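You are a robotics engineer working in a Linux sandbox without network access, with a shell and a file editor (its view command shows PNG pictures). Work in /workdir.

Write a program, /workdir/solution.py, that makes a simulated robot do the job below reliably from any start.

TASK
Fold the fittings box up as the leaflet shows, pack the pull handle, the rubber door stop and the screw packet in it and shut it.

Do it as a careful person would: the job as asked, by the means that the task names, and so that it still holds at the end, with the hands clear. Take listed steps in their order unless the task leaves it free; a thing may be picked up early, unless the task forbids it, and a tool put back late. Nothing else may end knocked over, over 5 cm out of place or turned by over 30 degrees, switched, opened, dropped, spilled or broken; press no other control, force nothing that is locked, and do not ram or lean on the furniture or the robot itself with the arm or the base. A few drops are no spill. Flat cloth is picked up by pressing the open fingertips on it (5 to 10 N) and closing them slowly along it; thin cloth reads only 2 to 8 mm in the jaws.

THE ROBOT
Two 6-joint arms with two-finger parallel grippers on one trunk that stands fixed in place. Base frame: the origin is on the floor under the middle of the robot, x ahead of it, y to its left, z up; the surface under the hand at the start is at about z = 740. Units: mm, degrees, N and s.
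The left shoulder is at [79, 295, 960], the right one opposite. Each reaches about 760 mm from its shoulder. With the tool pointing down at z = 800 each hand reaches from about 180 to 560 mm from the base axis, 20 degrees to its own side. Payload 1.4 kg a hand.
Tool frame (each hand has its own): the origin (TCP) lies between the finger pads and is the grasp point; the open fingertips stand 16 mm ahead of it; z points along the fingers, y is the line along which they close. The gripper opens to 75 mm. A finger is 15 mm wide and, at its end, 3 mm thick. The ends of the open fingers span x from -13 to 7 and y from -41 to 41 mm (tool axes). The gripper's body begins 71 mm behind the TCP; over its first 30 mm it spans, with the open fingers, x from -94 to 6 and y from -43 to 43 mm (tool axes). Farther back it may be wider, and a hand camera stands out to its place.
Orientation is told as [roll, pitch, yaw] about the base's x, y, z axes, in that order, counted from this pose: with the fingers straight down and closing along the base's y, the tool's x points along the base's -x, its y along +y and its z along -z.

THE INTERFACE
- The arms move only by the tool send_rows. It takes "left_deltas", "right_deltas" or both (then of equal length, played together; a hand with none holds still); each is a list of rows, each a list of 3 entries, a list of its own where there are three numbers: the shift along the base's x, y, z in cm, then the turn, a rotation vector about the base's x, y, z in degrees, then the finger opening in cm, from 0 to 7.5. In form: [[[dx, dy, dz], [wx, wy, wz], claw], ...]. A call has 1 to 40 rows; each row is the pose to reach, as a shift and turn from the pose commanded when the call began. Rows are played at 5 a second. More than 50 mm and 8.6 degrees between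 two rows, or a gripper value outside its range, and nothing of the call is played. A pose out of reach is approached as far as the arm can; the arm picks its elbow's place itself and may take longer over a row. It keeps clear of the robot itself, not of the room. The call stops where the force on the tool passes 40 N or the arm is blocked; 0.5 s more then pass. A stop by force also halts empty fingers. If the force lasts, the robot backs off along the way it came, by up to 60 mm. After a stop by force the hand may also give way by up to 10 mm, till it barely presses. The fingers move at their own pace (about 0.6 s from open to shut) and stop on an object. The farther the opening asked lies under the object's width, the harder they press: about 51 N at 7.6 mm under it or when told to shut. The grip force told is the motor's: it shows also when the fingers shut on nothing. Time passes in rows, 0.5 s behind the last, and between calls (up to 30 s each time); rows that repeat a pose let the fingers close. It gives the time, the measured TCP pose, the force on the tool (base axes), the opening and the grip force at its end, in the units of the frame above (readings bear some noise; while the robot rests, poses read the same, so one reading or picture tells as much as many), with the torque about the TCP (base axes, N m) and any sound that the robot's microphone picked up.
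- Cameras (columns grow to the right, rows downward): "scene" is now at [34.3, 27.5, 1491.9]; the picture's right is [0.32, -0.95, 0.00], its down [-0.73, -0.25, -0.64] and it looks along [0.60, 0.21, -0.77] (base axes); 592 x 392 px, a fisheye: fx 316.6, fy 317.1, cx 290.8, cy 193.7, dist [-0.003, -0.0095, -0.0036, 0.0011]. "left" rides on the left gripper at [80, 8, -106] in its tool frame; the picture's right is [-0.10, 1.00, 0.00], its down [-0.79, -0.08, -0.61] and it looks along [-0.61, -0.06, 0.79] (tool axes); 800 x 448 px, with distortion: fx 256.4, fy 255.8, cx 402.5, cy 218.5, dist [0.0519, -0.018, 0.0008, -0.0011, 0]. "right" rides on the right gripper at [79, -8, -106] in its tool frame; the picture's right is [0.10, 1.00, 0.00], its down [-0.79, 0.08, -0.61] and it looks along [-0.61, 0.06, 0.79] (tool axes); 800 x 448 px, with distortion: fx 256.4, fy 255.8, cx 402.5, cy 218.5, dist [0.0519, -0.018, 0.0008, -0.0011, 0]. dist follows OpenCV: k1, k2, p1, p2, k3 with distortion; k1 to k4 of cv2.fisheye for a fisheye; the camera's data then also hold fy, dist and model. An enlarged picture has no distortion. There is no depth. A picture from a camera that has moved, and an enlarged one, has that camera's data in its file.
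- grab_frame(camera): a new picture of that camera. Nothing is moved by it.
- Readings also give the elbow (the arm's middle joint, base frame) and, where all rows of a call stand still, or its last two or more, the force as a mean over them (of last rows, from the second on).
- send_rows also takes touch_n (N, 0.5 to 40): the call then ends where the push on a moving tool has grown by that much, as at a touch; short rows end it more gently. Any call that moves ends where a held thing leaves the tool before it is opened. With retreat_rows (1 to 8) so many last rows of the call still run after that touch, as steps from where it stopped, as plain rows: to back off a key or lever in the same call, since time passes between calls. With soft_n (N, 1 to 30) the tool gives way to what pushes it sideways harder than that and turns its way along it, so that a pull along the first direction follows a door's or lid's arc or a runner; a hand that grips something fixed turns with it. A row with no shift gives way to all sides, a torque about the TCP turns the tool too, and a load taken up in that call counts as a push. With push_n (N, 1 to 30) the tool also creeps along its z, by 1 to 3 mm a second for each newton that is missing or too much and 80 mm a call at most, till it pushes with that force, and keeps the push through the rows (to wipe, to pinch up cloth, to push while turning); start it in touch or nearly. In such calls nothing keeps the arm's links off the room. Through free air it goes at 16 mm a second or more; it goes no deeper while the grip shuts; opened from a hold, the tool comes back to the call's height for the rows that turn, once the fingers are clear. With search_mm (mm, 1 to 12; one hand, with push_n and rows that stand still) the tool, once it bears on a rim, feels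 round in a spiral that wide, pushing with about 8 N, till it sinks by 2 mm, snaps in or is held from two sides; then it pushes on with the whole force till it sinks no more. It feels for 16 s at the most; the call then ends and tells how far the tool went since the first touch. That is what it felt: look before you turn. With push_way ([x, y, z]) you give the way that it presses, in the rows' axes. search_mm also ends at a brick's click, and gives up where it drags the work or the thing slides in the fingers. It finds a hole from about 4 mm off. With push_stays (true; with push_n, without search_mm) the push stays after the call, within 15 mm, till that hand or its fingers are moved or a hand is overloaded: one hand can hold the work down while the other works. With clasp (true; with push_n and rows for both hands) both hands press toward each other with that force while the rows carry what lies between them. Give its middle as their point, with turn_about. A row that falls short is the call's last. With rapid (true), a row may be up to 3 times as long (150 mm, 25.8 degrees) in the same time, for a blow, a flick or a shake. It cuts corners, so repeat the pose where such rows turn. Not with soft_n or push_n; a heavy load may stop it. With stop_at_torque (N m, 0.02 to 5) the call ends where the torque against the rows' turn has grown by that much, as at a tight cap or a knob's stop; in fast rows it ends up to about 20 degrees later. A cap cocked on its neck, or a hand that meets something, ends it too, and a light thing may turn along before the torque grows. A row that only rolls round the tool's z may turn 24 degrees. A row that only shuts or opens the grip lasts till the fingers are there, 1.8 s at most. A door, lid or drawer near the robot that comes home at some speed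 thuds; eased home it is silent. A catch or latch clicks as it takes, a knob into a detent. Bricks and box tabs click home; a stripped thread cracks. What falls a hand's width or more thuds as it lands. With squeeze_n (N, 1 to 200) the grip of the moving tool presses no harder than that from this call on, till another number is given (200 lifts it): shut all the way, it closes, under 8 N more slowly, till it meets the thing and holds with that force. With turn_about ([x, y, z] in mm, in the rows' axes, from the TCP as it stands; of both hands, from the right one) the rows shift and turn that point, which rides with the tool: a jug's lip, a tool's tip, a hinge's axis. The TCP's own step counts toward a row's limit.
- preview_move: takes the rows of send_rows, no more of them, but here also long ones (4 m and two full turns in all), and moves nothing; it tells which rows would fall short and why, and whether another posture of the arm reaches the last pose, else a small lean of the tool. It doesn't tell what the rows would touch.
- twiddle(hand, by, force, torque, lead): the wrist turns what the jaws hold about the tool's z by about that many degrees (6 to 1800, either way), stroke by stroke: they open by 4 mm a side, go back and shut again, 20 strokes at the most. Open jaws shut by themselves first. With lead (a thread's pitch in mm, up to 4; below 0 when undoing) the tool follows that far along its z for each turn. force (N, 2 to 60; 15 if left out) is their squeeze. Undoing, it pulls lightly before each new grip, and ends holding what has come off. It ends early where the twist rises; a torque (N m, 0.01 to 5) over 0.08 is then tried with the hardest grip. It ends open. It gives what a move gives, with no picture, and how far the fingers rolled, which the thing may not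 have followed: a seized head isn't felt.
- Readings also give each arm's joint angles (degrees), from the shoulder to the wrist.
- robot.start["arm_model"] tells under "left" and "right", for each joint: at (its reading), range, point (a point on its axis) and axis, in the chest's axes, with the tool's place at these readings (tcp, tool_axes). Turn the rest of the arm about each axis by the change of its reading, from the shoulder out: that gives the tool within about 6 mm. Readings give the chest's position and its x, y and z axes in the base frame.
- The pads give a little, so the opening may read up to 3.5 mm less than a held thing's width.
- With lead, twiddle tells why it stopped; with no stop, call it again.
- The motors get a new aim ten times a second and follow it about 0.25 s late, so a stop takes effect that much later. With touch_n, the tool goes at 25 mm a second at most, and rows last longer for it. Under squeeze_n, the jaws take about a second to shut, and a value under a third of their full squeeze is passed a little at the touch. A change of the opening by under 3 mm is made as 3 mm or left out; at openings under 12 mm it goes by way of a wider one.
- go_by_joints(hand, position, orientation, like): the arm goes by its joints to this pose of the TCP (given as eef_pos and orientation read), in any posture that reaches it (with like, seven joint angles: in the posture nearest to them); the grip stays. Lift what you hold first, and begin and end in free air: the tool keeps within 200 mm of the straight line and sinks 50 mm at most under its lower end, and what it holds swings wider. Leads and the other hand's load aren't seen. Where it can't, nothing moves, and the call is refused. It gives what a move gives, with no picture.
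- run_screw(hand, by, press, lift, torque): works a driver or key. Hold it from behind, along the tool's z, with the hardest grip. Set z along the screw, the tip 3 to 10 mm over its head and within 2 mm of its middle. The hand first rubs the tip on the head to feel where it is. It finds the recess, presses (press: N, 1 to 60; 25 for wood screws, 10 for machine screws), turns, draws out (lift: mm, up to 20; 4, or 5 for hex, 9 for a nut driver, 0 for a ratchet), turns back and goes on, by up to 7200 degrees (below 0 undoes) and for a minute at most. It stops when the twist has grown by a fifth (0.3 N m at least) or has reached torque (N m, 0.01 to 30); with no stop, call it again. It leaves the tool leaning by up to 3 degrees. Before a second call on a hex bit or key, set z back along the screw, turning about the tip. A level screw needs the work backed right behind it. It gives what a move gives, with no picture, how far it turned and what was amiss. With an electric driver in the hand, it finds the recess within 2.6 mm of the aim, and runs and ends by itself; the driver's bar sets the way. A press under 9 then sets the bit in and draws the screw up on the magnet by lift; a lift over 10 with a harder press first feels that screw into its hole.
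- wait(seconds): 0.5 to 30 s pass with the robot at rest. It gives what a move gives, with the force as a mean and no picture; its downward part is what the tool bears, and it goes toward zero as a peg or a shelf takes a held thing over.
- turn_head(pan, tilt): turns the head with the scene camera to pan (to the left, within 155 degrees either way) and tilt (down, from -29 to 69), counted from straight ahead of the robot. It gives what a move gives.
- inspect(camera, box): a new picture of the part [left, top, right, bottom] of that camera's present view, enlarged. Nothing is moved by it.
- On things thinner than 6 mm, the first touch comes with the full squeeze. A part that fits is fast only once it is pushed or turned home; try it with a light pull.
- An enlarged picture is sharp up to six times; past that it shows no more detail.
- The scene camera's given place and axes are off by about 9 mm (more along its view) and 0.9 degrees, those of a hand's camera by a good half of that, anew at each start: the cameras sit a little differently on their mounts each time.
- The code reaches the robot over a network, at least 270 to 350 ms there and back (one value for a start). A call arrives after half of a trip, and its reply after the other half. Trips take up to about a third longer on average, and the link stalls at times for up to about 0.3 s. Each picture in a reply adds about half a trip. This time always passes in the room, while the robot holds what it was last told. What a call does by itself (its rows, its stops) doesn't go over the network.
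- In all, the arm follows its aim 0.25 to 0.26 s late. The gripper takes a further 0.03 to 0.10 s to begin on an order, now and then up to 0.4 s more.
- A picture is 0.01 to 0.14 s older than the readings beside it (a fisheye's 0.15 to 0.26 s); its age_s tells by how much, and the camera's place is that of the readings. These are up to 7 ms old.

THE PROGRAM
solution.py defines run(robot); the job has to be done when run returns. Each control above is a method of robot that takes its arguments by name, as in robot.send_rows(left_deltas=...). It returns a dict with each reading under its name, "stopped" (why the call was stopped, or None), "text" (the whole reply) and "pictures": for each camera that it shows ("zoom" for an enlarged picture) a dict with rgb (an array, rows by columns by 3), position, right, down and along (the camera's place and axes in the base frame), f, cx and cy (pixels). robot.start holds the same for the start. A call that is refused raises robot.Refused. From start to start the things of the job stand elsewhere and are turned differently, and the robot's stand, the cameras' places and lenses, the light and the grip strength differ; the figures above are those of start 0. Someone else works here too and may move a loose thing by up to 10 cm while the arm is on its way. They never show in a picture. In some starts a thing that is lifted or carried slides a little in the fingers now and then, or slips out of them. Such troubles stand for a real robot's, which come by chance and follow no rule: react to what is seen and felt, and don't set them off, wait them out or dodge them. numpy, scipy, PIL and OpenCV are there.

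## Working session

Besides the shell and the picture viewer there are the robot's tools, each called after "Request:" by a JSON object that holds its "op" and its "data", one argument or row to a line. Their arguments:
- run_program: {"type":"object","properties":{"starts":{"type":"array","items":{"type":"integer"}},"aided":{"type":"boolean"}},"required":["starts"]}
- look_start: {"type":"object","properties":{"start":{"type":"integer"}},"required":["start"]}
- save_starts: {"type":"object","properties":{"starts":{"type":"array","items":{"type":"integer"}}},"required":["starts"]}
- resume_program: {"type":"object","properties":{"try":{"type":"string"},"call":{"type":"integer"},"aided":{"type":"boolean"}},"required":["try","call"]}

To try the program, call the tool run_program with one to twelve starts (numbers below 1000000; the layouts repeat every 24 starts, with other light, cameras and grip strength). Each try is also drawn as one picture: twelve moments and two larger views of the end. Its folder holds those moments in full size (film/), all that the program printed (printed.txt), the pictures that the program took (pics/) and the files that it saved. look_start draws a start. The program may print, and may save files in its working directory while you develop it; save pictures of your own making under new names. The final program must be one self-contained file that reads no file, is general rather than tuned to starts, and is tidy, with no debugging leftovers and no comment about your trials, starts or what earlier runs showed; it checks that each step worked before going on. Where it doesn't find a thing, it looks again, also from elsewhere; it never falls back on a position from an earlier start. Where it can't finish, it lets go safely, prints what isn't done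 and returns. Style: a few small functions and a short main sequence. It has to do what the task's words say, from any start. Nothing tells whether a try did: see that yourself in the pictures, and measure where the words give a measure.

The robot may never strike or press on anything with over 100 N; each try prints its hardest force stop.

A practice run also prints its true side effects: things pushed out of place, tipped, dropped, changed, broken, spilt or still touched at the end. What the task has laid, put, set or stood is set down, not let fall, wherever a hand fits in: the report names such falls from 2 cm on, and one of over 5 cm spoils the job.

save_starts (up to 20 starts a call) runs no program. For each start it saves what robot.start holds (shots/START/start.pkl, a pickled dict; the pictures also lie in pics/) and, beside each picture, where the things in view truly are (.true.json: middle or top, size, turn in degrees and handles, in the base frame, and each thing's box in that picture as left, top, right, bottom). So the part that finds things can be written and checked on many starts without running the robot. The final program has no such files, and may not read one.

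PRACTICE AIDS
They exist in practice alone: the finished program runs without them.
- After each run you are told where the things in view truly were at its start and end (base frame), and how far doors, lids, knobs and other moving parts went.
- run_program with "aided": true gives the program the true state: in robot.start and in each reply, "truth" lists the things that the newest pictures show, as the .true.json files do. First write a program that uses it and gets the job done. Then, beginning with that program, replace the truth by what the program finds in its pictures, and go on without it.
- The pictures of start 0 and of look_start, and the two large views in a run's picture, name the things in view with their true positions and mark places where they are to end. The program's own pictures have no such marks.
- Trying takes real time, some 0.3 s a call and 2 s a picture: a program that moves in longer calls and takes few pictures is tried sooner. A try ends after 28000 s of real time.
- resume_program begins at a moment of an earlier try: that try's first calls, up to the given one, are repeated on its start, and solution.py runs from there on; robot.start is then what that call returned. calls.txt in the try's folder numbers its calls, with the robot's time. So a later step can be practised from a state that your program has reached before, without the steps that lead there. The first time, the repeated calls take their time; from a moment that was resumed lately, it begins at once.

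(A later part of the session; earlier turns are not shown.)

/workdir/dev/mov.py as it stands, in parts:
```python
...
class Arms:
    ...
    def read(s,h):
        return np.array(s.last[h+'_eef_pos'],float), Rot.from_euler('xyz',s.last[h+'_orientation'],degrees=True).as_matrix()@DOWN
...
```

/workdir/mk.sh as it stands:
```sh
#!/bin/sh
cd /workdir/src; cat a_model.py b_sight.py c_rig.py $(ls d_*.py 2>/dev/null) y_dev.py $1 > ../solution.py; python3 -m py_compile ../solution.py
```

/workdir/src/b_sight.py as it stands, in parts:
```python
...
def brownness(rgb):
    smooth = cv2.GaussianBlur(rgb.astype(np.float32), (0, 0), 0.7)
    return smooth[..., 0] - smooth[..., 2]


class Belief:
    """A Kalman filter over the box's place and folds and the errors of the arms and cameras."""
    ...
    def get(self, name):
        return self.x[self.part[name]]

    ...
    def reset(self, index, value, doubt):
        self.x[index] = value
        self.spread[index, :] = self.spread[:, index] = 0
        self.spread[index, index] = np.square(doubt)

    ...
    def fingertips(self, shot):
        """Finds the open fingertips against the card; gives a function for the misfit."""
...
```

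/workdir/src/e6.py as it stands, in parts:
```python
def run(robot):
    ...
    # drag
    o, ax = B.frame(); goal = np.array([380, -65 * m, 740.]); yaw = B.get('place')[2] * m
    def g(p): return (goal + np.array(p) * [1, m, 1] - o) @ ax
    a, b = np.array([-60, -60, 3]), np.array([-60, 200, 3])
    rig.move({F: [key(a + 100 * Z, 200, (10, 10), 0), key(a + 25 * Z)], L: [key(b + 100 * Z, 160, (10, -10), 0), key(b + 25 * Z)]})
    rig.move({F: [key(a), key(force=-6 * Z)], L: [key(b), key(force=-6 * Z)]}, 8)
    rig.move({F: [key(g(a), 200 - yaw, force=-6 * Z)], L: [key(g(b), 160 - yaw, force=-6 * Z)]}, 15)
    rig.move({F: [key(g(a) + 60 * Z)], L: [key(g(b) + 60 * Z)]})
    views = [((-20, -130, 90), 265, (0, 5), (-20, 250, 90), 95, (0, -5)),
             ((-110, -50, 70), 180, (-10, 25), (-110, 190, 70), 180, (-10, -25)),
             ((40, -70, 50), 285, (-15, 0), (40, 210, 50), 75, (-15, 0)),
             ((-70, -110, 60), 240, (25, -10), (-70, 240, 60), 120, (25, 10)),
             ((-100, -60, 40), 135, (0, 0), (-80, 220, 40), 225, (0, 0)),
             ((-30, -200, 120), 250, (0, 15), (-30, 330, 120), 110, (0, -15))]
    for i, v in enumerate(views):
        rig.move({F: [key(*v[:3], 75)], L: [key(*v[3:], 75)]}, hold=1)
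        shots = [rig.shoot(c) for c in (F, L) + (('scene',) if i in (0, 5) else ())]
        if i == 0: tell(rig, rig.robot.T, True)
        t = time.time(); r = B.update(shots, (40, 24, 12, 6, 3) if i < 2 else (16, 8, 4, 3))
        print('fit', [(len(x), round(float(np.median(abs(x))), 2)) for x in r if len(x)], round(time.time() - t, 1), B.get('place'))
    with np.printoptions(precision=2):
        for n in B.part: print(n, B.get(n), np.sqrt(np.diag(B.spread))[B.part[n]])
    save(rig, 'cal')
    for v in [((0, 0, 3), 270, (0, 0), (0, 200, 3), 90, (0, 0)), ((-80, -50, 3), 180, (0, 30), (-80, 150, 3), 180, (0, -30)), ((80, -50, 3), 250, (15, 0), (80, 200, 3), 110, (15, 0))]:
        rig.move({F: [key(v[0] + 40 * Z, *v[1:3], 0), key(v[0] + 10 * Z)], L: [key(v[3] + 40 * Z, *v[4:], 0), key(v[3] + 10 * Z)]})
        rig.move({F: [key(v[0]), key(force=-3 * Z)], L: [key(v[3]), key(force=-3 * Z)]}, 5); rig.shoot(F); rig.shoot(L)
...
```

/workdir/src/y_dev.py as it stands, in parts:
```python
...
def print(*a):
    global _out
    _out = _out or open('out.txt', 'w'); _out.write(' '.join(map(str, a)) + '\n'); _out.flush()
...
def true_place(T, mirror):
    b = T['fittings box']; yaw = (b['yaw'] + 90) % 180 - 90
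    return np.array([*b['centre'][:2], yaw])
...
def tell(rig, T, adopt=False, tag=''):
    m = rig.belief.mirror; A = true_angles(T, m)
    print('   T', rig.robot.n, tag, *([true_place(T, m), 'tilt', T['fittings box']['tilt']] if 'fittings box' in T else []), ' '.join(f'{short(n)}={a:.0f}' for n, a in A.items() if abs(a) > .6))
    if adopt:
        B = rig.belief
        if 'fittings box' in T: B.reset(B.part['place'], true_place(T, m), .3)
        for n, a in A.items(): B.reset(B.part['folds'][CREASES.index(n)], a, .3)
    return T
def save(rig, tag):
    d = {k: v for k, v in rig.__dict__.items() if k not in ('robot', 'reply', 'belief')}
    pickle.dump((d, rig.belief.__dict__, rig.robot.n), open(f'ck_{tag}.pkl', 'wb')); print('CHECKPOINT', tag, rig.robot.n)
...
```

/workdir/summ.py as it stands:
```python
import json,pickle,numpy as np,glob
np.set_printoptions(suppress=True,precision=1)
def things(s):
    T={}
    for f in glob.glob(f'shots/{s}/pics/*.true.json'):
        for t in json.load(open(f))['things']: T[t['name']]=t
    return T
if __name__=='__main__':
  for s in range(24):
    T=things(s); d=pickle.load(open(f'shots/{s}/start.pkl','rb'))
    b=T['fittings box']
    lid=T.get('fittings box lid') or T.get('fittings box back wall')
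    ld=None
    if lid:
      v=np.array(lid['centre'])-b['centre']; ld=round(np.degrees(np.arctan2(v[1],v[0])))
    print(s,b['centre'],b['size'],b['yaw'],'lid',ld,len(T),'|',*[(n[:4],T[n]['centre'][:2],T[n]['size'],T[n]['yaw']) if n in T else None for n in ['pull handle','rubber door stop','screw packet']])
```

```bash
cd /workdir/src && python3 - <<'EOF'
s=open('e6.py').read()
s=s.replace("    views = [","    B.reset(B.part['place'], [*goal[:2], 0], [10, 10, 3])\n    views = [")
s=s.replace("if i == 0: tell(rig, rig.robot.T, True)","if i == 0: tell(rig, rig.robot.T); B.reset(B.part['place'], true_place(rig.robot.T, m), .3)")
open('e6.py','w').write(s)
EOF
../mk.sh e6.py; cd ..; python3 summ.py | cut -c1-220
```

```text
0 [345.0, -37.0, 741.0] [203.0, 153.0, 3.0] 20.0 lid 110 16 | ('pull', [533.0, 265.0], [112.0, 16.0, 21.0], -34.0) ('rubb', [571.0, 407.0], [38.0, 38.0, 21.0], -9.0) ('scre', [680.0, -237.0], [60.0, 40.0, 20.0], -61.0)
1 [489.0, -105.0, 741.0] [203.0, 153.0, 3.0] 2.0 lid None 13 | ('pull', [587.0, 306.0], [112.0, 16.0, 21.0], -35.0) ('rubb', [446.0, 262.0], [38.0, 38.0, 21.0], -62.0) ('scre', [679.0, -95.0], [60.0, 40.0, 20.0], 38.0)
2 [345.0, 123.0, 741.0] [203.0, 153.0, 3.0] 153.0 lid -117 16 | ('pull', [246.0, 372.0], [112.0, 16.0, 21.0], 102.0) ('rubb', [517.0, 322.0], [38.0, 38.0, 21.0], 25.0) ('scre', [452.0, -214.0], [60.0, 40.0, 20.0], -142.0
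3 [422.0, -105.0, 741.0] [203.0, 153.0, 3.0] -169.0 lid None 12 | ('pull', [515.0, 173.0], [112.0, 16.0, 21.0], -90.0) ('rubb', [348.0, 220.0], [38.0, 38.0, 21.0], -158.0) ('scre', [745.0, -393.0], [60.0, 40.0, 20.0], 98
4 [369.0, 29.0, 741.0] [203.0, 153.0, 3.0] 156.0 lid -114 13 | ('pull', [519.0, 348.0], [112.0, 16.0, 21.0], -47.0) ('rubb', [329.0, 322.0], [38.0, 38.0, 21.0], -165.0) ('scre', [448.0, -376.0], [60.0, 40.0, 20.0], -45.0
5 [455.0, -45.0, 741.0] [203.0, 153.0, 3.0] -22.0 lid 68 16 | ('pull', [651.0, 240.0], [112.0, 16.0, 21.0], 128.0) ('rubb', [505.0, 334.0], [38.0, 38.0, 21.0], 179.0) ('scre', [641.0, -370.0], [60.0, 40.0, 20.0], 121.0)
6 [443.0, -149.0, 741.0] [203.0, 153.0, 3.0] -4.0 lid 86 16 | ('pull', [544.0, 216.0], [112.0, 16.0, 21.0], -77.0) ('rubb', [256.0, 159.0], [38.0, 38.0, 21.0], -69.0) ('scre', [472.0, -443.0], [60.0, 40.0, 20.0], -23.0)
7 [442.0, -135.0, 741.0] [203.0, 153.0, 3.0] 19.0 lid 109 16 | ('pull', [642.0, 202.0], [112.0, 16.0, 21.0], 2.0) ('rubb', [462.0, 342.0], [38.0, 38.0, 21.0], -117.0) ('scre', [674.0, -352.0], [60.0, 40.0, 20.0], -164.0)
8 [398.0, -134.0, 741.0] [203.0, 153.0, 3.0] -16.0 lid None 13 | ('pull', [604.0, 216.0], [112.0, 16.0, 21.0], 54.0) ('rubb', [358.0, 370.0], [38.0, 38.0, 21.0], -144.0) ('scre', [543.0, -359.0], [60.0, 40.0, 20.0], -170
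9 [441.0, -26.0, 741.0] [203.0, 153.0, 3.0] 14.0 lid 104 16 | ('pull', [314.0, 316.0], [112.0, 16.0, 21.0], 60.0) ('rubb', [454.0, 457.0], [38.0, 38.0, 21.0], -16.0) ('scre', [500.0, -251.0], [60.0, 40.0, 20.0], 124.0)
10 [383.0, -77.0, 741.0] [203.0, 153.0, 3.0] -162.0 lid -72 16 | ('pull', [435.0, 369.0], [112.0, 16.0, 21.0], -20.0) ('rubb', [229.0, 414.0], [38.0, 38.0, 21.0], 108.0) None
11 [296.0, 37.0, 741.0] [203.0, 153.0, 3.0] 13.0 lid 103 16 | ('pull', [593.0, 356.0], [112.0, 16.0, 21.0], -10.0) ('rubb', [417.0, 352.0], [38.0, 38.0, 21.0], -99.0) ('scre', [410.0, -292.0], [60.0, 40.0, 20.0], 19.0)
12 [447.0, -42.0, 741.0] [203.0, 153.0, 3.0] 2.0 lid 92 16 | ('pull', [635.0, 328.0], [112.0, 16.0, 21.0], 116.0) ('rubb', [421.0, 350.0], [38.0, 38.0, 21.0], -3.0) ('scre', [433.0, -299.0], [60.0, 40.0, 20.0], 149.0)
13 [411.0, -31.0, 741.0] [203.0, 153.0, 3.0] 157.0 lid -113 16 | ('pull', [513.0, 295.0], [112.0, 16.0, 21.0], 158.0) ('rubb', [498.0, 194.0], [38.0, 38.0, 21.0], 140.0) ('scre', [404.0, -429.0], [60.0, 40.0, 20.0], 107.
14 [417.0, -16.0, 741.0] [203.0, 153.0, 3.0] -23.0 lid None 13 | ('pull', [546.0, 355.0], [112.0, 16.0, 21.0], -17.0) ('rubb', [388.0, 324.0], [38.0, 38.0, 21.0], 51.0) ('scre', [551.0, -348.0], [60.0, 40.0, 20.0], 57.0)
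15 [371.0, 9.0, 741.0] [203.0, 153.0, 3.0] 145.0 lid -124 16 | ('pull', [428.0, 298.0], [112.0, 16.0, 21.0], -171.0) ('rubb', [400.0, 429.0], [38.0, 38.0, 21.0], 180.0) ('scre', [481.0, -260.0], [60.0, 40.0, 20.0], -76.0
16 [404.0, 161.0, 741.0] [203.0, 153.0, 3.0] 176.0 lid -94 16 | ('pull', [454.0, 377.0], [112.0, 16.0, 21.0], 19.0) ('rubb', [410.0, 481.0], [38.0, 38.0, 21.0], 89.0) ('scre', [599.0, -309.0], [60.0, 40.0, 20.0], -8.0)
17 [441.0, -1.0, 741.0] [203.0, 153.0, 3.0] 2.0 lid 92 16 | ('pull', [502.0, 387.0], [112.0, 16.0, 21.0], -7.0) ('rubb', [602.0, 300.0], [38.0, 38.0, 21.0], -16.0) None
18 [418.0, 125.0, 741.0] [203.0, 153.0, 3.0] 176.0 lid -94 13 | ('pull', [531.0, 391.0], [112.0, 16.0, 21.0], -100.0) ('rubb', [724.0, 457.0], [38.0, 38.0, 21.0], -167.0) ('scre', [626.0, -102.0], [60.0, 40.0, 20.0], 10.
19 [281.0, -123.0, 741.0] [203.0, 153.0, 3.0] -18.0 lid 72 16 | ('pull', [494.0, 272.0], [112.0, 16.0, 21.0], 106.0) ('rubb', [229.0, 383.0], [38.0, 38.0, 21.0], -173.0) ('scre', [450.0, -324.0], [60.0, 40.0, 20.0], 160.
20 [395.0, 34.0, 741.0] [203.0, 153.0, 3.0] -7.0 lid 83 16 | ('pull', [637.0, 175.0], [112.0, 16.0, 21.0], 119.0) ('rubb', [595.0, 321.0], [38.0, 38.0, 21.0], 71.0) ('scre', [636.0, -31.0], [60.0, 40.0, 20.0], 104.0)
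21 [351.0, 10.0, 741.0] [203.0, 153.0, 3.0] -163.0 lid -73 16 | ('pull', [398.0, 366.0], [112.0, 16.0, 21.0], -40.0) ('rubb', [573.0, 356.0], [38.0, 38.0, 21.0], 89.0) ('scre', [567.0, -317.0], [60.0, 40.0, 20.0], -9.0)
22 [349.0, -89.0, 741.0] [203.0, 153.0, 3.0] 0.0 lid 90 16 | ('pull', [471.0, 269.0], [112.0, 16.0, 21.0], -55.0) ('rubb', [320.0, 283.0], [38.0, 38.0, 21.0], 121.0) ('scre', [300.0, -382.0], [60.0, 40.0, 20.0], 68.0)
23 [360.0, 29.0, 741.0] [203.0, 153.0, 3.0] -26.0 lid 64 16 | ('pull', [337.0, 464.0], [112.0, 16.0, 21.0], 37.0) ('rubb', [631.0, 340.0], [38.0, 38.0, 21.0], -157.0) ('scre', [528.0, -202.0], [60.0, 40.0, 20.0], 106.0)
```

Request:
{"op": "run_program", "data": {
  "starts": [12,36,1,10],
  "aided": true
}}

```text
start 12: the program ran to its end; ended at 87 s after 51 calls; force stops 0; side effects: none; picture: runs/014_start12/film.png
truly, at the start (base frame, mm): fittings box middle [447.0, -42.0, 741.0], turned 2.0 degrees; pull handle middle [635.0, 328.0, 750.0], turned 116.0 degrees; fittings box inside top [447.0, -41.0, 743.0], turned 2.0 degrees; rubber door stop middle [421.0, 350.0, 750.0], turned -3.0 degrees; screw packet middle [433.0, -299.0, 750.0], turned 149.0 degrees; fittings box left lid wing middle [324.0, 153.0, 741.0], turned to 0.0 degrees (shut 90.0, open 0.0); fittings box left side middle [321.0, -47.0, 741.0], turned to 0.0 degrees (shut 90.0, open 0.0); fittings box left back ear middle [317.0, 54.0, 741.0], turned to 0.0 degrees (shut 90.0, open 0.0); fittings box left front ear middle [325.0, -149.0, 741.0], turned to -0.0 degrees (shut 90.0, open 0.0); fittings box lid middle [440.0, 155.0, 741.0], turned to 0.0 degrees (shut 90.0, open 0.0); fittings box lid flap middle [436.0, 246.0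, 741.0], turned to 0.0 degrees (shut 90.0, open 0.0); fittings box back wall middle [443.0, 59.0, 741.0], turned to -0.0 degrees (shut 90.0, open 0.0); fittings box front wall middle [451.0, -144.0, 741.0], turned to -0.0 degrees (shut 90.0, open 0.0); fittings box wall top middle [452.0, -171.0, 741.0], turned to -0.0 degrees (shut 90.0, open 0.0); fittings box inner wall middle [453.0, -199.0, 741.0], turned to -0.0 degrees (shut 90.0, open 0.0); fittings box right lid wing middle [555.0, 162.0, 741.0], turned to 0.0 degrees (shut 90.0, open 0.0)
truly, at the end (base frame, mm): fittings box middle [421.0, -59.0, 742.0], turned 3.0 degrees; pull handle middle [635.0, 328.0, 750.0], turned 116.0 degrees; fittings box inside top [421.0, -57.0, 743.0], turned 3.0 degrees; rubber door stop middle [421.0, 350.0, 750.0], turned -3.0 degrees; screw packet middle [433.0, -299.0, 750.0], turned 149.0 degrees; fittings box right lid wing middle [525.0, 148.0, 742.0], turned to 0.1 degrees (shut 90.0, open 0.0); fittings box lid middle [410.0, 138.0, 741.0], turned to 0.0 degrees (shut 90.0, open 0.0); fittings box right front ear middle [553.0, -154.0, 742.0], turned to 0.0 degrees (shut 90.0, open 0.0); fittings box right side middle [547.0, -52.0, 742.0], turned to 0.0 degrees (shut 90.0, open 0.0); fittings box lid flap middle [405.0, 229.0, 742.0], turned to 0.1 degrees (shut 90.0, open 0.0); fittings box front wall middle [427.0, -160.0, 742.0], turned to 0.0 degrees (shut 90.0, open 0.0); fittings box wall top middle [429.0, -188.0, 742.0], turned to 0.0 degrees (shut 90.0, open 0.0); fittings box inner wall middle [430.0, -215.0, 742.0], turned to 0.0 degrees (shut 90.0, open 0.0); fittings box back wall middle [416.0, 42.0, 742.0], turned to -0.0 degrees (shut 90.0,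 open 0.0); fittings box right back ear middle [541.0, 49.0, 742.0], turned to 0.0 degrees (shut 90.0, open 0.0); fittings box left lid wing middle [294.0, 134.0, 742.0], turned to 0.2 degrees (shut 90.0, open 0.0)
truly, parts that move: fittings box left lid wing turns from 90 (shut) to 0 (open) degrees: 0 at the start, 0 to 0.2 on the way, 0.2 at the end; fittings box left side turns from 90 (shut) to 0 (open) degrees: 0 at the start, 0 to 0 on the way, 0 at the end; fittings box left back ear turns from 90 (shut) to 0 (open) degrees: 0 at the start, 0 to 0 on the way, 0 at the end; fittings box left front ear turns from 90 (shut) to 0 (open) degrees: -0 at the start, -0 to -0 on the way, 0 at the end; fittings box lid turns from 90 (shut) to 0 (open) degrees: 0 at the start, 0 to 0 on the way, 0 at the end; fittings box lid flap turns from 90 (shut) to 0 (open) degrees: 0 at the start, 0 to 0.1 on the way, 0.1 at the end; fittings box back wall turns from 90 (shut) to 0 (open) degrees: -0 at the start, -0 to -0 on the way, -0 at the end; fittings box front wall turns from 90 (shut) to 0 (open) degrees: -0 at the start, -0 to -0 on the way, 0 at the end

start 36: the program ran to its end; ended at 89 s after 51 calls; force stops 0; side effects: none; picture: runs/014_start36/film.png
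truly, at the start (base frame, mm): fittings box middle [447.0, -42.0, 741.0], turned 2.0 degrees; pull handle middle [635.0, 328.0, 750.0], turned 116.0 degrees; fittings box inside top [447.0, -41.0, 743.0], turned 2.0 degrees; rubber door stop middle [421.0, 350.0, 750.0], turned -3.0 degrees; screw packet middle [433.0, -299.0, 750.0], turned 149.0 degrees; fittings box left front ear middle [325.0, -149.0, 741.0], turned to -0.0 degrees (shut 90.0, open 0.0); fittings box left side middle [321.0, -47.0, 741.0], turned to 0.0 degrees (shut 90.0, open 0.0); fittings box lid flap middle [436.0, 246.0, 741.0], turned to 0.0 degrees (shut 90.0, open 0.0); fittings box left lid wing middle [324.0, 153.0, 741.0], turned to 0.0 degrees (shut 90.0, open 0.0); fittings box lid middle [440.0, 155.0, 741.0], turned to 0.0 degrees (shut 90.0, open 0.0); fittings box front wall middle [451.0, -144.0, 741.0], turned to -0.0 degrees (shut 90.0, open 0.0); fittings box wall top middle [452.0, -171.0, 741.0], turned to -0.0 degrees (shut 90.0, open 0.0); fittings box left back ear middle [317.0, 54.0, 741.0], turned to 0.0 degrees (shut 90.0, open 0.0); fittings box inner wall middle [453.0, -199.0, 741.0], turned to -0.0 degrees (shut 90.0, open 0.0); fittings box back wall middle [443.0, 59.0, 741.0], turned to -0.0 degrees (shut 90.0, open 0.0); fittings box right lid wing middle [555.0, 162.0, 741.0], turned to 0.0 degrees (shut 90.0, open 0.0)
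truly, at the end (base frame, mm): fittings box middle [419.0, -52.0, 742.0], turned 3.0 degrees; pull handle middle [635.0, 328.0, 750.0], turned 116.0 degrees; fittings box inside top [419.0, -50.0, 743.0], turned 3.0 degrees; rubber door stop middle [421.0, 350.0, 750.0], turned -3.0 degrees; screw packet middle [433.0, -299.0, 750.0], turned 149.0 degrees; fittings box right front ear middle [550.0, -148.0, 742.0], turned to 0.0 degrees (shut 90.0, open 0.0); fittings box right lid wing middle [525.0, 154.0, 742.0], turned to 0.0 degrees (shut 90.0, open 0.0); fittings box lid middle [409.0, 145.0, 741.0], turned to 0.0 degrees (shut 90.0, open 0.0); fittings box front wall middle [425.0, -153.0, 742.0], turned to 0.0 degrees (shut 90.0, open 0.0); fittings box right side middle [545.0, -46.0, 742.0], turned to 0.0 degrees (shut 90.0, open 0.0); fittings box wall top middle [426.0, -181.0, 742.0], turned to 0.0 degrees (shut 90.0, open 0.0); fittings box lid flap middle [405.0, 236.0, 742.0], turned to 0.0 degrees (shut 90.0, open 0.0); fittings box inner wall middle [427.0, -208.0, 742.0], turned to -0.0 degrees (shut 90.0, open 0.0); fittings box right back ear middle [540.0, 55.0, 742.0], turned to 0.0 degrees (shut 90.0, open 0.0); fittings box back wall middle [414.0, 49.0, 742.0], turned to -0.0 degrees (shut 90.0, open 0.0); fittings box left lid wing middle [294.0, 142.0, 742.0], turned to 0.1 degrees (shut 90.0, open 0.0)
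truly, parts that move: fittings box left front ear turns from 90 (shut) to 0 (open) degrees: -0 at the start, -0 to -0 on the way, 0 at the end; fittings box left side turns from 90 (shut) to 0 (open) degrees: 0 at the start, 0 to 0 on the way, 0 at the end; fittings box lid flap turns from 90 (shut) to 0 (open) degrees: 0 at the start, 0 to 0 on the way, 0 at the end; fittings box left lid wing turns from 90 (shut) to 0 (open) degrees: 0 at the start, 0 to 0.1 on the way, 0.1 at the end; fittings box lid turns from 90 (shut) to 0 (open) degrees: 0 at the start, 0 to 0 on the way, 0 at the end; fittings box front wall turns from 90 (shut) to 0 (open) degrees: -0 at the start, -0 to -0 on the way, 0 at the end; fittings box wall top turns from 90 (shut) to 0 (open) degrees: -0 at the start, -0 to -0 on the way, 0 at the end; fittings box left back ear turns from 90 (shut) to 0 (open) degrees: 0 at the start, 0 to 0 on the way, 0 at the end

start 1: the program ran to its end; ended at 93 s after 51 calls; force stops 0; side effects: none; picture: runs/014_start1/film.png
truly, at the start (base frame, mm): fittings box middle [489.0, -105.0, 741.0], turned 2.0 degrees; pull handle middle [587.0, 306.0, 750.0], turned -35.0 degrees; fittings box inside top [489.0, -104.0, 743.0], turned 2.0 degrees; rubber door stop middle [446.0, 262.0, 750.0], turned -62.0 degrees; screw packet middle [679.0, -95.0, 750.0], turned 38.0 degrees; hanger screw middle [470.0, 478.0, 762.0], turned 0.0 degrees; hanger screw middle [470.0, 453.0, 762.0], turned 0.0 degrees; hanger screw middle [470.0, 503.0, 762.0], turned 0.0 degrees; hanger screw middle [470.0, 528.0, 762.0], turned 0.0 degrees; screw block middle [470.0, 490.0, 750.0], turned -90.0 degrees; hub cap middle [400.0, 660.0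, 745.0], turned 0.0 degrees; electric cross screwdriver middle [584.0, 470.0, 899.0], turned -90.0 degrees; way bar (green end pushed in: it drives in; red: o middle [579.0, 470.0, 848.0], slid to 5.0 (shut -5.0, open 5.0); fittings box inner wall middle [495.0, -262.0, 741.0], turned to -0.0 degrees (shut 90.0, open 0.0); fittings box left front ear middle [367.0, -212.0, 741.0], turned to -0.0 degrees (shut 90.0, open 0.0); electric cross screwdriver shaft middle [585.0, 470.0, 795.0], turned to -0.0 degrees (shut 0.0, open 360.0)
truly, at the end (base frame, mm): fittings box middle [430.0, -80.0, 742.0], turned 2.0 degrees; pull handle middle [587.0, 306.0, 750.0], turned -35.0 degrees; fittings box inside top [430.0, -79.0, 743.0], turned 2.0 degrees; rubber door stop middle [446.0, 262.0, 750.0], turned -62.0 degrees; screw packet middle [679.0, -95.0, 750.0], turned 38.0 degrees; fittings box right lid wing middle [539.0, 124.0, 742.0], turned to 0.0 degrees (shut 90.0, open 0.0); fittings box lid middle [424.0, 117.0, 741.0], turned to 0.1 degrees (shut 90.0, open 0.0); fittings box right front ear middle [560.0, -178.0, 742.0], turned to 0.0 degrees (shut 90.0, open 0.0); fittings box front wall middle [434.0, -181.0, 741.0], turned to 0.0 degrees (shut 90.0, open 0.0); fittings box right side middle [557.0, -76.0, 742.0], turned to 0.0 degrees (shut 90.0, open 0.0); fittings box lid flap middle [420.0, 208.0, 742.0], turned to 0.1 degrees (shut 90.0, open 0.0); fittings box wall top middle [435.0, -209.0, 742.0], turned to 0.0 degrees (shut 90.0, open 0.0); fittings box inner wall middle [436.0, -237.0, 742.0], turned to 0.0 degrees (shut 90.0, open 0.0); fittings box back wall middle [427.0, 21.0, 742.0], turned to -0.1 degrees (shut 90.0, open 0.0); fittings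 box right back ear middle [553.0, 25.0, 742.0], turned to 0.0 degrees (shut 90.0, open 0.0); fittings box left lid wing middle [308.0, 116.0, 742.0], turned to 0.2 degrees (shut 90.0, open 0.0)
truly, parts that move: way bar (green end pushed in: it drives in; red: o slides from -5 (shut) to 5 (open) mm: 5 at the start, 5 to 5 on the way, 5 at the end; fittings box inner wall turns from 90 (shut) to 0 (open) degrees: -0 at the start, -0 to -0 on the way, 0 at the end; fittings box left front ear turns from 90 (shut) to 0 (open) degrees: -0 at the start, -0 to -0 on the way, 0 at the end; electric cross screwdriver shaft turns from 0 (shut) to 360 (open) degrees: -0 at the start, -0 to -0 on the way, -0 at the end; fittings box left lid wing turns from 90 (shut) to 0 (open) degrees: 0 at the start, 0 to 0.2 on the way, 0.2 at the end; fittings box lid turns from 90 (shut) to 0 (open) degrees: 0 at the start, 0 to 0.1 on the way, 0.1 at the end; fittings box front wall turns from 90 (shut) to 0 (open) degrees: -0 at the start, -0 to -0 on the way, 0 at the end; fittings box left side turns from 90 (shut) to 0 (open) degrees: 0 at the start, 0 to 0 on the way, 0 at the end

start 10: the program ran to its end; ended at 94 s after 51 calls; force stops 0; side effects: none; picture: runs/014_start10/film.png
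truly, at the start (base frame, mm): fittings box middle [383.0, -77.0, 741.0], turned -162.0 degrees; pull handle middle [435.0, 369.0, 750.0], turned -20.0 degrees; fittings box inside top [384.0, -78.0, 743.0], turned -162.0 degrees; rubber door stop middle [229.0, 414.0, 750.0], turned 108.0 degrees; fittings box right side middle [263.0, -115.0, 741.0], turned to 0.0 degrees (shut 90.0, open 0.0); fittings box right back ear middle [294.0, -211.0, 741.0], turned to 0.0 degrees (shut 90.0, open 0.0); fittings box back wall middle [414.0, -173.0, 741.0], turned to -0.0 degrees (shut 90.0, open 0.0); fittings box right front ear middle [232.0, -17.0, 741.0], turned to -0.0 degrees (shut 90.0, open 0.0); fittings box front wall middle [352.0, 20.0, 741.0], turned to -0.0 degrees (shut 90.0, open 0.0); fittings box wall top middle [344.0, 46.0, 741.0], turned to -0.0 degrees (shut 90.0, open 0.0); fittings box inner wall middle [336.0, 73.0, 741.0], turned to -0.0 degrees (shut 90.0, open 0.0); fittings box right lid wing middle [334.0, -303.0, 741.0], turned to 0.0 degrees (shut 90.0, open 0.0); fittings box left side middle [503.0, -38.0, 741.0], turned to 0.0 degrees (shut 90.0, open 0.0); fittings box lid middle [443.0, -265.0, 741.0], turned to 0.0 degrees (shut 90.0, open 0.0); fittings box left back ear middle [534.0, -134.0, 741.0], turned to 0.0 degrees (shut 90.0, open 0.0); fittings box left front ear middle [472.0, 59.0, 741.0], turned to -0.0 degrees (shut 90.0, open 0.0)
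truly, at the end (base frame, mm): fittings box middle [377.0, 16.0, 742.0], turned -173.0 degrees; fittings box inside top [377.0, 14.0, 743.0], turned -173.0 degrees; rubber door stop middle [229.0, 414.0, 750.0], turned 108.0 degrees; screw packet middle [755.0, -298.0, 750.0], turned 87.0 degrees; fittings box left lid wing middle [516.0, -169.0, 742.0], turned to 0.0 degrees (shut 90.0, open 0.0); fittings box left front ear middle [490.0, 133.0, 742.0], turned to 0.0 degrees (shut 90.0, open 0.0); fittings box lid middle [400.0, -180.0, 741.0], turned to 0.0 degrees (shut 90.0, open 0.0); fittings box left side middle [502.0, 31.0, 742.0], turned to 0.0 degrees (shut 90.0, open 0.0); fittings box front wall middle [365.0, 117.0, 741.0], turned to 0.0 degrees (shut 90.0, open 0.0); fittings box wall top middle [362.0, 144.0, 742.0], turned to 0.1 degrees (shut 90.0, open 0.0); fittings box left back ear middle [514.0, -69.0, 742.0], turned to 0.0 degrees (shut 90.0, open 0.0); fittings box lid flap middle [411.0, -271.0, 742.0], turned to 0.0 degrees (shut 90.0, open 0.0); fittings box back wall middle [389.0, -84.0, 742.0], turned to -0.0 degrees (shut 90.0, open 0.0); fittings box inner wall middle [358.0, 172.0, 742.0], turned to 0.0 degrees (shut 90.0, open 0.0); fittings box right lid wing middle [286.0, -197.0, 742.0], turned to 0.1 degrees (shut 90.0, open 0.0); fittings box right front ear middle [240.0, 103.0, 742.0], turned to 0.0 degrees (shut 90.0, open 0.0)
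truly, parts that move: fittings box right side turns from 90 (shut) to 0 (open) degrees: 0 at the start, 0 to 0 on the way, 0 at the end; fittings box right back ear turns from 90 (shut) to 0 (open) degrees: 0 at the start, 0 to 0 on the way, 0 at the end; fittings box back wall turns from 90 (shut) to 0 (open) degrees: -0 at the start, -0 to -0 on the way, -0 at the end; fittings box right front ear turns from 90 (shut) to 0 (open) degrees: -0 at the start, -0 to -0 on the way, 0 at the end; fittings box front wall turns from 90 (shut) to 0 (open) degrees: -0 at the start, -0 to -0 on the way, 0 at the end; fittings box wall top turns from 90 (shut) to 0 (open) degrees: -0 at the start, -0 to 0.1 on the way, 0.1 at the end; fittings box inner wall turns from 90 (shut) to 0 (open) degrees: -0 at the start, -0 to -0 on the way, 0 at the end; fittings box right lid wing turns from 90 (shut) to 0 (open) degrees: 0 at the start, 0 to 0.1 on the way, 0.1 at the end
```

```bash
cd /workdir; cat runs/014_start12/out.txt | grep -v shake | cut -c1-150; for s in 36 10; do grep -E "^(5|28|31|36|39|44|47) |fit|NOTE|mount" runs/014_start$s/out.txt | cut -c1-250; done
```

```text
3 t=6 r at=[-60 -60 28] o=[200 10 10] d=[-2.3 0.8 -1.3] f=[0 0 0] F=[ 0 -0 -2] g=0.0
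3 t=6 l at=[-60 200 28] o=[160 10 -10] d=[-2.5 0.8 -2 ] f=[0 0 0] F=[-0 -0 -3] g=0.0
4 t=8 r at=[-60 -60 3] o=[200 10 10] d=[-4.4 -3.1 -0.5] f=[-0 -0 -6] F=[ -0 -2 -11] g=0.0
4 t=8 l at=[-60 200 3] o=[160 10 -10] d=[-5.8 1.4 -0.4] f=[-0 -0 -6] F=[ 0 0 -12] g=0.0
5 t=10 r at=[-130 -79 3] o=[198 10 10] d=[14.6 2 1 ] f=[-0 -0 -6] F=[-4 -1 -2] g=0.0
5 t=10 l at=[-121 181 3] o=[158 10 -10] d=[18.7 2.6 3.2] f=[-0 -0 -6] F=[-5 -1 -4] g=0.0
6 t=12 r at=[-130 -79 63] o=[198 10 10] d=[-1.3 -0.2 -1.3] f=[0 0 0] F=[ 0 -0 3] g=0.0
6 t=12 l at=[-121 181 63] o=[158 10 -10] d=[ 0.8 -1.7 1.5] f=[0 0 0] F=[-1 1 3] g=0.0
7 t=16 r at=[ -20 -130 90] o=[265 0 5] d=[-2 -0.2 -2.1] f=[0 0 0] F=[3 1 0] g=73.4
7 t=16 l at=[-20 250 90] o=[95 0 -5] d=[-3 -0.3 -2.6] f=[0 0 0] F=[ 3 -1 1] g=73.2
   T 10  [419. -53.   3.] tilt 0 
fit [(114, 0.41), (131, 0.27), (166, 0.26), (4, 0.43)] 0.9 [419.  -53.    2.9]
11 t=23 r at=[-110 -50 70] o=[180 -10 25] d=[-2 -0 -1.1] f=[0 0 0] F=[-1 0 -2] g=73.4
11 t=23 l at=[-110 190 70] o=[180 -10 -25] d=[-2.1 -0.5 -1.6] f=[0 0 0] F=[-0 -0 -2] g=73.2
fit [(147, 0.25), (159, 0.28), (4, 2.48), (4, 0.41)] 1.2 [419.  -53.    3.2]
14 t=30 r at=[ 40 -70 50] o=[285 -15 0] d=[-0.3 -0.1 0.5] f=[0 0 0] F=[ 8 4 -0] g=73.4
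14 t=30 l at=[ 40 210 50] o=[ 75 -15 0] d=[0.8 0.6 0.4] f=[0 0 0] F=[ 5 -3 -1] g=73.2
fit [(84, 0.24), (100, 0.28), (4, 5.33), (4, 0.34)] 0.6 [418.9 -53.    3.4]
17 t=36 r at=[ -70 -110 60] o=[240 25 -10] d=[-2.1 -1.7 -0.7] f=[0 0 0] F=[-4 -2 1] g=73.4
17 t=36 l at=[-70 240 60] o=[120 25 10] d=[-1.8 2.2 -0.9] f=[0 0 0] F=[-3 2 1] g=73.2
fit [(89, 0.28), (99, 0.28), (4, 0.48)] 0.7 [418.8 -53.    3.7]
20 t=43 r at=[-100 -60 40] o=[135 0 0] d=[-2.3 -0.3 -1.7] f=[0 0 0] F=[ 0 -0 -1] g=73.4
20 t=43 l at=[-80 220 40] o=[225 0 0] d=[-3.3 0.1 -2.7] f=[0 0 0] F=[ 3 -1 -1] g=73.2
fit [(71, 0.16), (80, 0.18), (4, 0.94)] 0.6 [418.8 -53.    3.7]
23 t=50 r at=[ -30 -200 120] o=[250 0 15] d=[-2 1 -2.9] f=[0 0 0] F=[-0 -1 2] g=73.4
23 t=50 l at=[-30 330 120] o=[110 0 -15] d=[ 1.2 -0.7 1.1] f=[0 0 0] F=[-3 0 1] g=73.2
fit [(128, 0.25), (140, 0.25), (250, 0.25), (4, 2.57), (4, 0.22)] 0.8 [418.8 -53.    3.7]
place [418.76 -52.97   3.7 ] [0.29 0.3  0.15]
folds [-0. -0. -0.  0.  0.  0.  0.  0.  0. -0.  0.  0.  0. -0.] [0.01 0.01 0.01 0.01 0.01 0.01 0.01 0.01 0.01 0.01 0.01 0.01 0.01 0.01]
scene mount [ 1.61 15.29 -9.01  0.34 -0.11 -1.36] [3.68 2.66 0.97 0.18 0.24 0.16]
left mount [ 0.48 -0.4   3.14 -0.23 -0.31 -0.36] [0.53 0.37 0.58 0.13 0.2  0.2 ]
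left offset [ 1.46  2.26 -1.25  2.55  0.99 -1.03] [0.12 0.39 0.41 0.23 0.13 0.33]
left sag [ 0.   -0.13 -0.02  0.   -0.02 -0.01] [0.1  0.04 0.08 0.1  0.1  0.1 ]
left play [ 0.24  0.02 -0.03  0.07 -0.01  0.09] [0.06 0.15 0.15 0.09 0.08 0.08]
right mount [-4.11  2.72  4.08 -0.3   0.24  0.54] [0.55 0.4  0.62 0.14 0.2  0.21]
right offset [ 0.39  0.25  0.22 -0.27  0.7  -3.5 ] [0.12 0.4  0.43 0.26 0.14 0.33]
right sag [ 0.   -0.06 -0.01  0.03  0.01 -0.01] [0.1  0.04 0.09 0.1  0.1  0.1 ]
right play [ 0.19  0.    0.    0.2  -0.    0.11] [0.06 0.15 0.15 0.1  0.09 0.08]
CHECKPOINT cal 26
NOTE 27 ['left hand out of reach, approached as far as the arm can: row 8 (row 8: the arm would meet the other arm; short by 12.0 mm and 2.0 degrees)'
27 t=55 r at=[ 0 0 13] o=[270 0 0] d=[ -6.1 -23.5 38 ] f=[0 0 0] F=[6 3 1] g=4.8
27 t=55 l at=[ 0 200 13] o=[90 0 0] d=[-7.2 20.4 39.5] f=[0 0 0] F=[ 4 -3 -1] g=5.0
NOTE 28 ['left hand out of reach, approached as far as the arm can: row 1 (row 1: the arm would meet the other arm; short by 13.0 mm and 2.0 degrees)'
28 t=56 r at=[0 0 3] o=[270 0 0] d=[ -1.2 -21.1 52.1] f=[-0 -0 -3] F=[ 4 2 -0] g=0.0
28 t=56 l at=[ 0 200 3] o=[90 -0 0] d=[-5.4 19.6 50.4] f=[-0 -0 -3] F=[ 3 -3 -1] g=0.0
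31 t=58 r at=[0 0 3] o=[270 0 0] d=[ -4.4 -16.5 27.9] f=[ -0 -0 -18] F=[-1 -0 -1] g=0.0
31 t=58 l at=[ -1 200 3] o=[90 -0 0] d=[-15.3 21.1 29.7] f=[ -0 -0 -18] F=[-0 0 -2] g=0.0
NOTE 34 ['left hand out of reach, approached as far as the arm can: row 2 (row 2: the arm would meet the other arm; short by 16.0 mm and 2.0 degrees)'
34 t=60 r at=[ 0 0 43] o=[270 0 0] d=[ 6.8 -12.1 -2.9] f=[0 0 0] F=[3 2 1] g=0.0
34 t=60 l at=[ 0 200 43] o=[90 -0 0] d=[-16.3 22.2 -9.2] f=[0 0 0] F=[ 3 -1 0] g=0.0
35 t=66 r at=[-80 -50 13] o=[180 0 30] d=[ 4.1 -15.6 -9.9] f=[0 0 0] F=[-0 -0 -2] g=0.0
35 t=66 l at=[-80 150 13] o=[180 0 -30] d=[-24.4 16.9 -12.9] f=[0 0 0] F=[ 2 -4 -13] g=0.0
36 t=68 r at=[-80 -50 3] o=[180 0 30] d=[ 4.9 -15.3 -1 ] f=[-0 -0 -3] F=[ 3 4 -13] g=0.0
36 t=68 l at=[-80 150 3] o=[180 -0 -30] d=[-22.4 18 -5.1] f=[-0 -0 -3] F=[ 4 -13 -26] g=0.0
39 t=70 r at=[-80 -50 3] o=[180 0 30] d=[ 6.2 -17.3 -3.6] f=[ -0 -0 -18] F=[ 3 2 -26] g=0.0
39 t=70 l at=[-80 150 3] o=[180 -0 -30] d=[-23.9 19.6 -7.3] f=[ -0 -0 -18] F=[ 3 -6 -30] g=0.0
42 t=73 r at=[-80 -50 43] o=[180 0 30] d=[ 5.8 -12.3 -8.7] f=[0 0 0] F=[1 0 3] g=0.0
42 t=73 l at=[-80 150 43] o=[180 -0 -30] d=[-13.3 18.4 -19.3] f=[0 0 0] F=[-1 1 2] g=0.0
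43 t=79 r at=[ 80 -50 13] o=[250 15 0] d=[ 6.6 -17 -7.4] f=[0 0 0] F=[-1 -1 -3] g=0.0
43 t=79 l at=[ 80 200 13] o=[110 15 0] d=[-23.6 24.4 -11.6] f=[0 0 0] F=[ 2 1 -10] g=0.0
44 t=80 r at=[ 80 -50 3] o=[250 15 0] d=[ 6.5 -16.5 1 ] f=[-0 -0 -3] F=[ 1 0 -10] g=0.0
44 t=80 l at=[ 80 200 3] o=[110 15 0] d=[-23.5 24.8 -3.5] f=[-0 -0 -3] F=[ 4 -1 -18] g=0.0
47 t=83 r at=[ 80 -50 3] o=[250 15 0] d=[ 4.7 -16.9 -1.9] f=[ -0 -0 -18] F=[ 3 -0 -23] g=0.0
47 t=83 l at=[ 80 200 3] o=[110 15 0] d=[-26.9 25.7 -10.8] f=[ -0 -0 -18] F=[ 4 -1 -32] g=0.0
50 t=86 r at=[ 80 -50 43] o=[250 15 0] d=[ 5.6 -17.5 -12.2] f=[0 0 0] F=[-1 -0 2] g=0.0
50 t=86 l at=[ 80 200 43] o=[110 15 0] d=[-14.6 21.4 -19.4] f=[0 0 0] F=[-3 1 1] g=0.0
   T 51  [421. -59.   3.] tilt 0 
5 t=10 r at=[-130 -79 3] o=[198 10 10] d=[15.4 1.7 1.2] f=[-0 -0 -6] F=[-5 -2 -2] g=0.0
5 t=10 l at=[-121 181 3] o=[158 10 -10] d=[16.5 2.8 3.1] f=[-0 -0 -6] F=[-5 0 -4] g=0.0
fit [(137, 0.25), (131, 0.24), (165, 0.26), (4, 2.18)] 1.0 [418. -54.   3.]
fit [(149, 0.26), (149, 0.27), (4, 6.64)] 0.9 [418. -54.   3.]
fit [(97, 0.33), (116, 0.27), (4, 6.96)] 0.5 [417.9 -53.9   3.2]
fit [(63, 0.21), (107, 0.3)] 0.5 [417.9 -53.9   3.5]
fit [(73, 0.28), (84, 0.24), (4, 0.96)] 0.6 [417.9 -53.9   3.6]
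fit [(142, 0.27), (142, 0.25), (250, 0.25), (4, 2.46)] 0.7 [417.9 -53.9   3.7]
scene mount [ 3.14  8.31 -8.72  0.94 -0.09 -0.88] [3.61 2.69 0.96 0.18 0.24 0.16]
left mount [ 1.14 -7.3  -4.26 -0.06 -0.18 -0.23] [1.11 1.2  1.21 0.13 0.25 0.31]
right mount [-2.25 -1.31 12.53  0.41 -0.06  0.28] [0.52 0.38 0.65 0.14 0.21 0.21]
NOTE 27 ['left hand out of reach, approached as far as the arm can: row 8 (row 8: the arm would meet the other arm; short by 12.0 mm and 2.0 degrees)', 'right hand out of reach, approached as far as the arm can: row 8 (row 8: the arm would meet the o
NOTE 28 ['left hand out of reach, approached as far as the arm can: row 1 (row 1: the arm would meet the other arm; short by 14.0 mm and 3.0 degrees)', 'right hand out of reach, approached as far as the arm can: row 1 (row 1: the arm would meet the o
28 t=57 r at=[0 0 3] o=[270 0 -0] d=[ -5.4 -26.4 50.3] f=[-0 -0 -3] F=[ 6 4 -0] g=0.0
28 t=57 l at=[ 0 200 3] o=[90 -0 0] d=[-4.8 18.4 50.7] f=[-0 -0 -3] F=[ 4 -2 -0] g=0.0
NOTE 31 ['left hand out of reach, approached as far as the arm can: row 1 (row 1: the arm would meet the other arm; short by 7.0 mm and 1.0 degrees)']
31 t=60 r at=[0 0 3] o=[270 0 -0] d=[ -3.7 -24.4 46.3] f=[ -0 -0 -18] F=[ 5 4 -0] g=0.0
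31 t=60 l at=[ -1 200 3] o=[90 -0 0] d=[-4.1 17.7 50.6] f=[ -0 -0 -18] F=[ 3 -3 -0] g=0.0
NOTE 34 ['left hand out of reach, approached as far as the arm can: row 1 (row 1: the arm would meet the other arm; short by 13.0 mm and 1.0 degrees)', 'right hand out of reach, approached as far as the arm can: row 1 (row 1: the arm would meet the o
36 t=69 r at=[-80 -50 3] o=[180 -0 30] d=[ -7.8 -24.8 4.6] f=[-0 -0 -3] F=[ 3 9 -21] g=0.0
36 t=69 l at=[-80 150 3] o=[180 -0 -30] d=[-13.4 24.1 -2.8] f=[-0 -0 -3] F=[ 2 -7 -15] g=0.0
39 t=72 r at=[-80 -50 3] o=[180 -0 30] d=[ -7.9 -25.8 -0.2] f=[ -0 -0 -18] F=[ 4 6 -32] g=0.0
39 t=72 l at=[-80 150 3] o=[180 -0 -30] d=[-14.6 25.3 -5.4] f=[ -0 -0 -18] F=[ 1 -4 -28] g=0.0
44 t=82 r at=[ 80 -50 3] o=[250 15 -0] d=[ -7.2 -26.5 7.6] f=[-0 -0 -3] F=[ 3 -0 -17] g=0.0
44 t=82 l at=[ 80 200 3] o=[110 15 0] d=[-13.4 23.6 -1.4] f=[-0 -0 -3] F=[ 1 -0 -10] g=0.0
47 t=85 r at=[ 80 -50 3] o=[250 15 -0] d=[-10 -27.1 0.7] f=[ -0 -0 -18] F=[ 7 0 -30] g=0.0
47 t=85 l at=[ 80 200 3] o=[110 15 0] d=[-14.9 23.4 -5.2] f=[ -0 -0 -18] F=[ 4 -2 -24] g=0.0
5 t=12 l at=[ 3 -212 3] o=[218 10 10] d=[-5.7 16.4 2.6] f=[-0 -0 -6] F=[-1 -5 -4] g=0.0
5 t=12 r at=[-78 36 3] o=[178 10 -10] d=[ 2.4 20.9 1 ] f=[-0 -0 -6] F=[-2 -3 -4] g=0.0
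fit [(96, 0.33), (86, 0.28), (178, 0.25)] 1.0 [377.   16.    6.9]
fit [(149, 0.26), (151, 0.26)] 0.6 [376.9  16.    6.8]
fit [(83, 0.26), (100, 0.25)] 0.6 [376.9  16.    6.7]
fit [(103, 0.44), (88, 0.23)] 0.5 [376.7  15.9   6.9]
fit [(62, 0.2), (78, 0.22)] 0.5 [376.7  16.    6.9]
fit [(144, 0.26), (126, 0.24), (238, 0.25)] 0.6 [376.6  15.9   6.8]
scene mount [ 1.46  6.66 -5.94  0.47 -0.53 -0.03] [3.61 2.85 0.94 0.19 0.24 0.17]
left mount [-0.8   1.32  9.19 -0.27  0.02  0.01] [1.11 1.15 1.34 0.12 0.27 0.32]
right mount [-3.56 -1.78  6.78 -0.13 -0.29 -0.05] [1.07 1.21 1.19 0.15 0.26 0.32]
NOTE 27 ['left hand out of reach, approached as far as the arm can: row 9 (row 9: the arm would meet the other arm; short by 13.0 mm and 3.0 degrees)', 'right hand out of reach, approached as far as the arm can: row 9 (row 9: the arm would meet the o
NOTE 28 ['stopped in row 2 (left hand): the arm was blocked (arm near the other arm); the commanded pose is now the measured one']
28 t=60 l at=[0 0 3] o=[270 -0 -0] d=[ -2.4 -13.5 47.2] f=[0 0 0] F=[-1 1 -1] g=0.0
28 t=60 r at=[ 0 200 3] o=[90 -0 0] d=[-4 8.8 43.3] f=[0 0 0] F=[-0 -1 -0] g=0.0
31 t=63 l at=[ -2 -13 50] o=[268 0 1] d=[-23.5 -25.6 -43.8] f=[ -0 -0 -18] F=[-1 0 -3] g=0.0
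31 t=63 r at=[ -4 209 46] o=[91 -0 -1] d=[-28 1 -37] f=[ -0 -0 -18] F=[-1 -1 -2] g=0.0
NOTE 34 ['stopped in row 5 (left hand): the arm was blocked (arm near the other arm); the commanded pose is now the measured one']
36 t=73 l at=[-80 -50 3] o=[180 -0 30] d=[-3.5 -5.4 -0.9] f=[-0 -0 -3] F=[ 1 5 -11] g=0.0
36 t=73 r at=[-80 150 3] o=[180 -0 -30] d=[-8.7 2.3 -3.4] f=[-0 -0 -3] F=[ 4 -1 -7] g=0.0
39 t=76 l at=[-80 -50 3] o=[180 -0 30] d=[-4.3 -7.2 -2.5] f=[ -0 -0 -18] F=[ 1 0 -18] g=0.0
39 t=76 r at=[-80 150 3] o=[180 -0 -30] d=[-8.2 3.6 -5.5] f=[ -0 -0 -18] F=[ 2 -1 -18] g=0.0
44 t=86 l at=[ 80 -50 3] o=[250 15 -0] d=[-4.7 -6.5 2.6] f=[-0 -0 -3] F=[ 1 -0 -9] g=0.0
44 t=86 r at=[ 80 200 3] o=[110 15 0] d=[-4.6 0.7 -1.4] f=[-0 -0 -3] F=[ 0 -1 -5] g=0.0
47 t=89 l at=[ 80 -50 3] o=[250 15 -0] d=[-5.5 -6 -0.4] f=[ -0 -0 -18] F=[ 1 1 -23] g=0.0
47 t=89 r at=[ 80 200 3] o=[110 15 0] d=[-5.7 -0.2 -4.7] f=[ -0 -0 -18] F=[ 3 2 -20] g=0.0
```

```bash
cd /workdir; cat > off.py <<'EOF'
"""offline access to the sources"""
import glob,sys
from PIL import Image
for f in ['a_model.py','b_sight.py','c_rig.py']+[g.split('/')[-1] for g in sorted(glob.glob('/workdir/src/d_*.py'))]+['y_dev.py']: exec(compile(open('/workdir/src/'+f).read(),f,'exec'))
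del print
def load(f):
    s=pickle.load(open(f,'rb')); s['rgb']=cv2.imdecode(s['png'],1); s['brown']=brownness(s['rgb']); return s
def grid(ims,cols,name='/workdir/m.png'):
    h=max(i.shape[0] for i in ims); w=max(i.shape[1] for i in ims); M=np.zeros((h*-(-len(ims)//cols),w*cols,3),np.uint8)
    for k,i in enumerate(ims): M[k//cols*h:k//cols*h+i.shape[0],k%cols*w:k%cols*w+i.shape[1]]=i
    Image.fromarray(M).save(name)
EOF
python3 - <<'EOF'
from off import *
ims=[]
for r in (12,36,10,1):
  for h in ('left','right'):
    S=[load(f) for f in sorted(glob.glob(f'runs/014_start{r}/shots/*.pkl'))]; S=[s for s in S if s['name']==h][1:3]
    for s in S:
        B=Belief([0,0,0],1); f=B.fingertips(s); print(r,h,s['gaps'][h],f(),s['f'])
        im=cv2.resize(s['rgb'][150:230,300:500],None,fx=2,fy=2)
        for p in s.get('tips',[]): cv2.circle(im,tuple(((p-[300,150])*2).astype(int)),2,(255,0,0),-1)
        ims.append(im)
grid(ims,4)
EOF
```

```text
12 left 73.2 [-0.1  1.6 -4.2  1.3] 256.4
12 left 73.2 [ 1.2  0.8 -2.4  0.3] 256.4
12 right 73.4 [ 1.3 16.7 -8.4  7.7] 256.4
12 right 73.4 [] 256.4
36 left 72.5 [ -1.6 -11.5   4.  -12.8] 256.4
36 left 72.5 [ -3.3 -11.4   1.9 -13.2] 256.4
36 right 73.4 [13.5  3.4 -1.4 -2.2] 256.4
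36 right 73.4 [] 256.4
10 left 72.4 [-1.1  6.1 -7.2  7.5] 256.4
10 left 72.4 [-0.6  8.2 -7.5  9.5] 256.4
10 right 72.4 [ -6.4   2.5 -13.2   0.6] 256.4
10 right 72.4 [ -5.9   0.5 -12.3  -1. ] 256.4
1 left 72.5 [ 4.1  9.  -7.8 12.1] 256.4
1 left 72.5 [ 4.3  8.4 -6.4 10.9] 256.4
1 right 73.3 [] 256.4
1 right 73.3 [  6.   18.6 -10.4  15.6] 256.4
```

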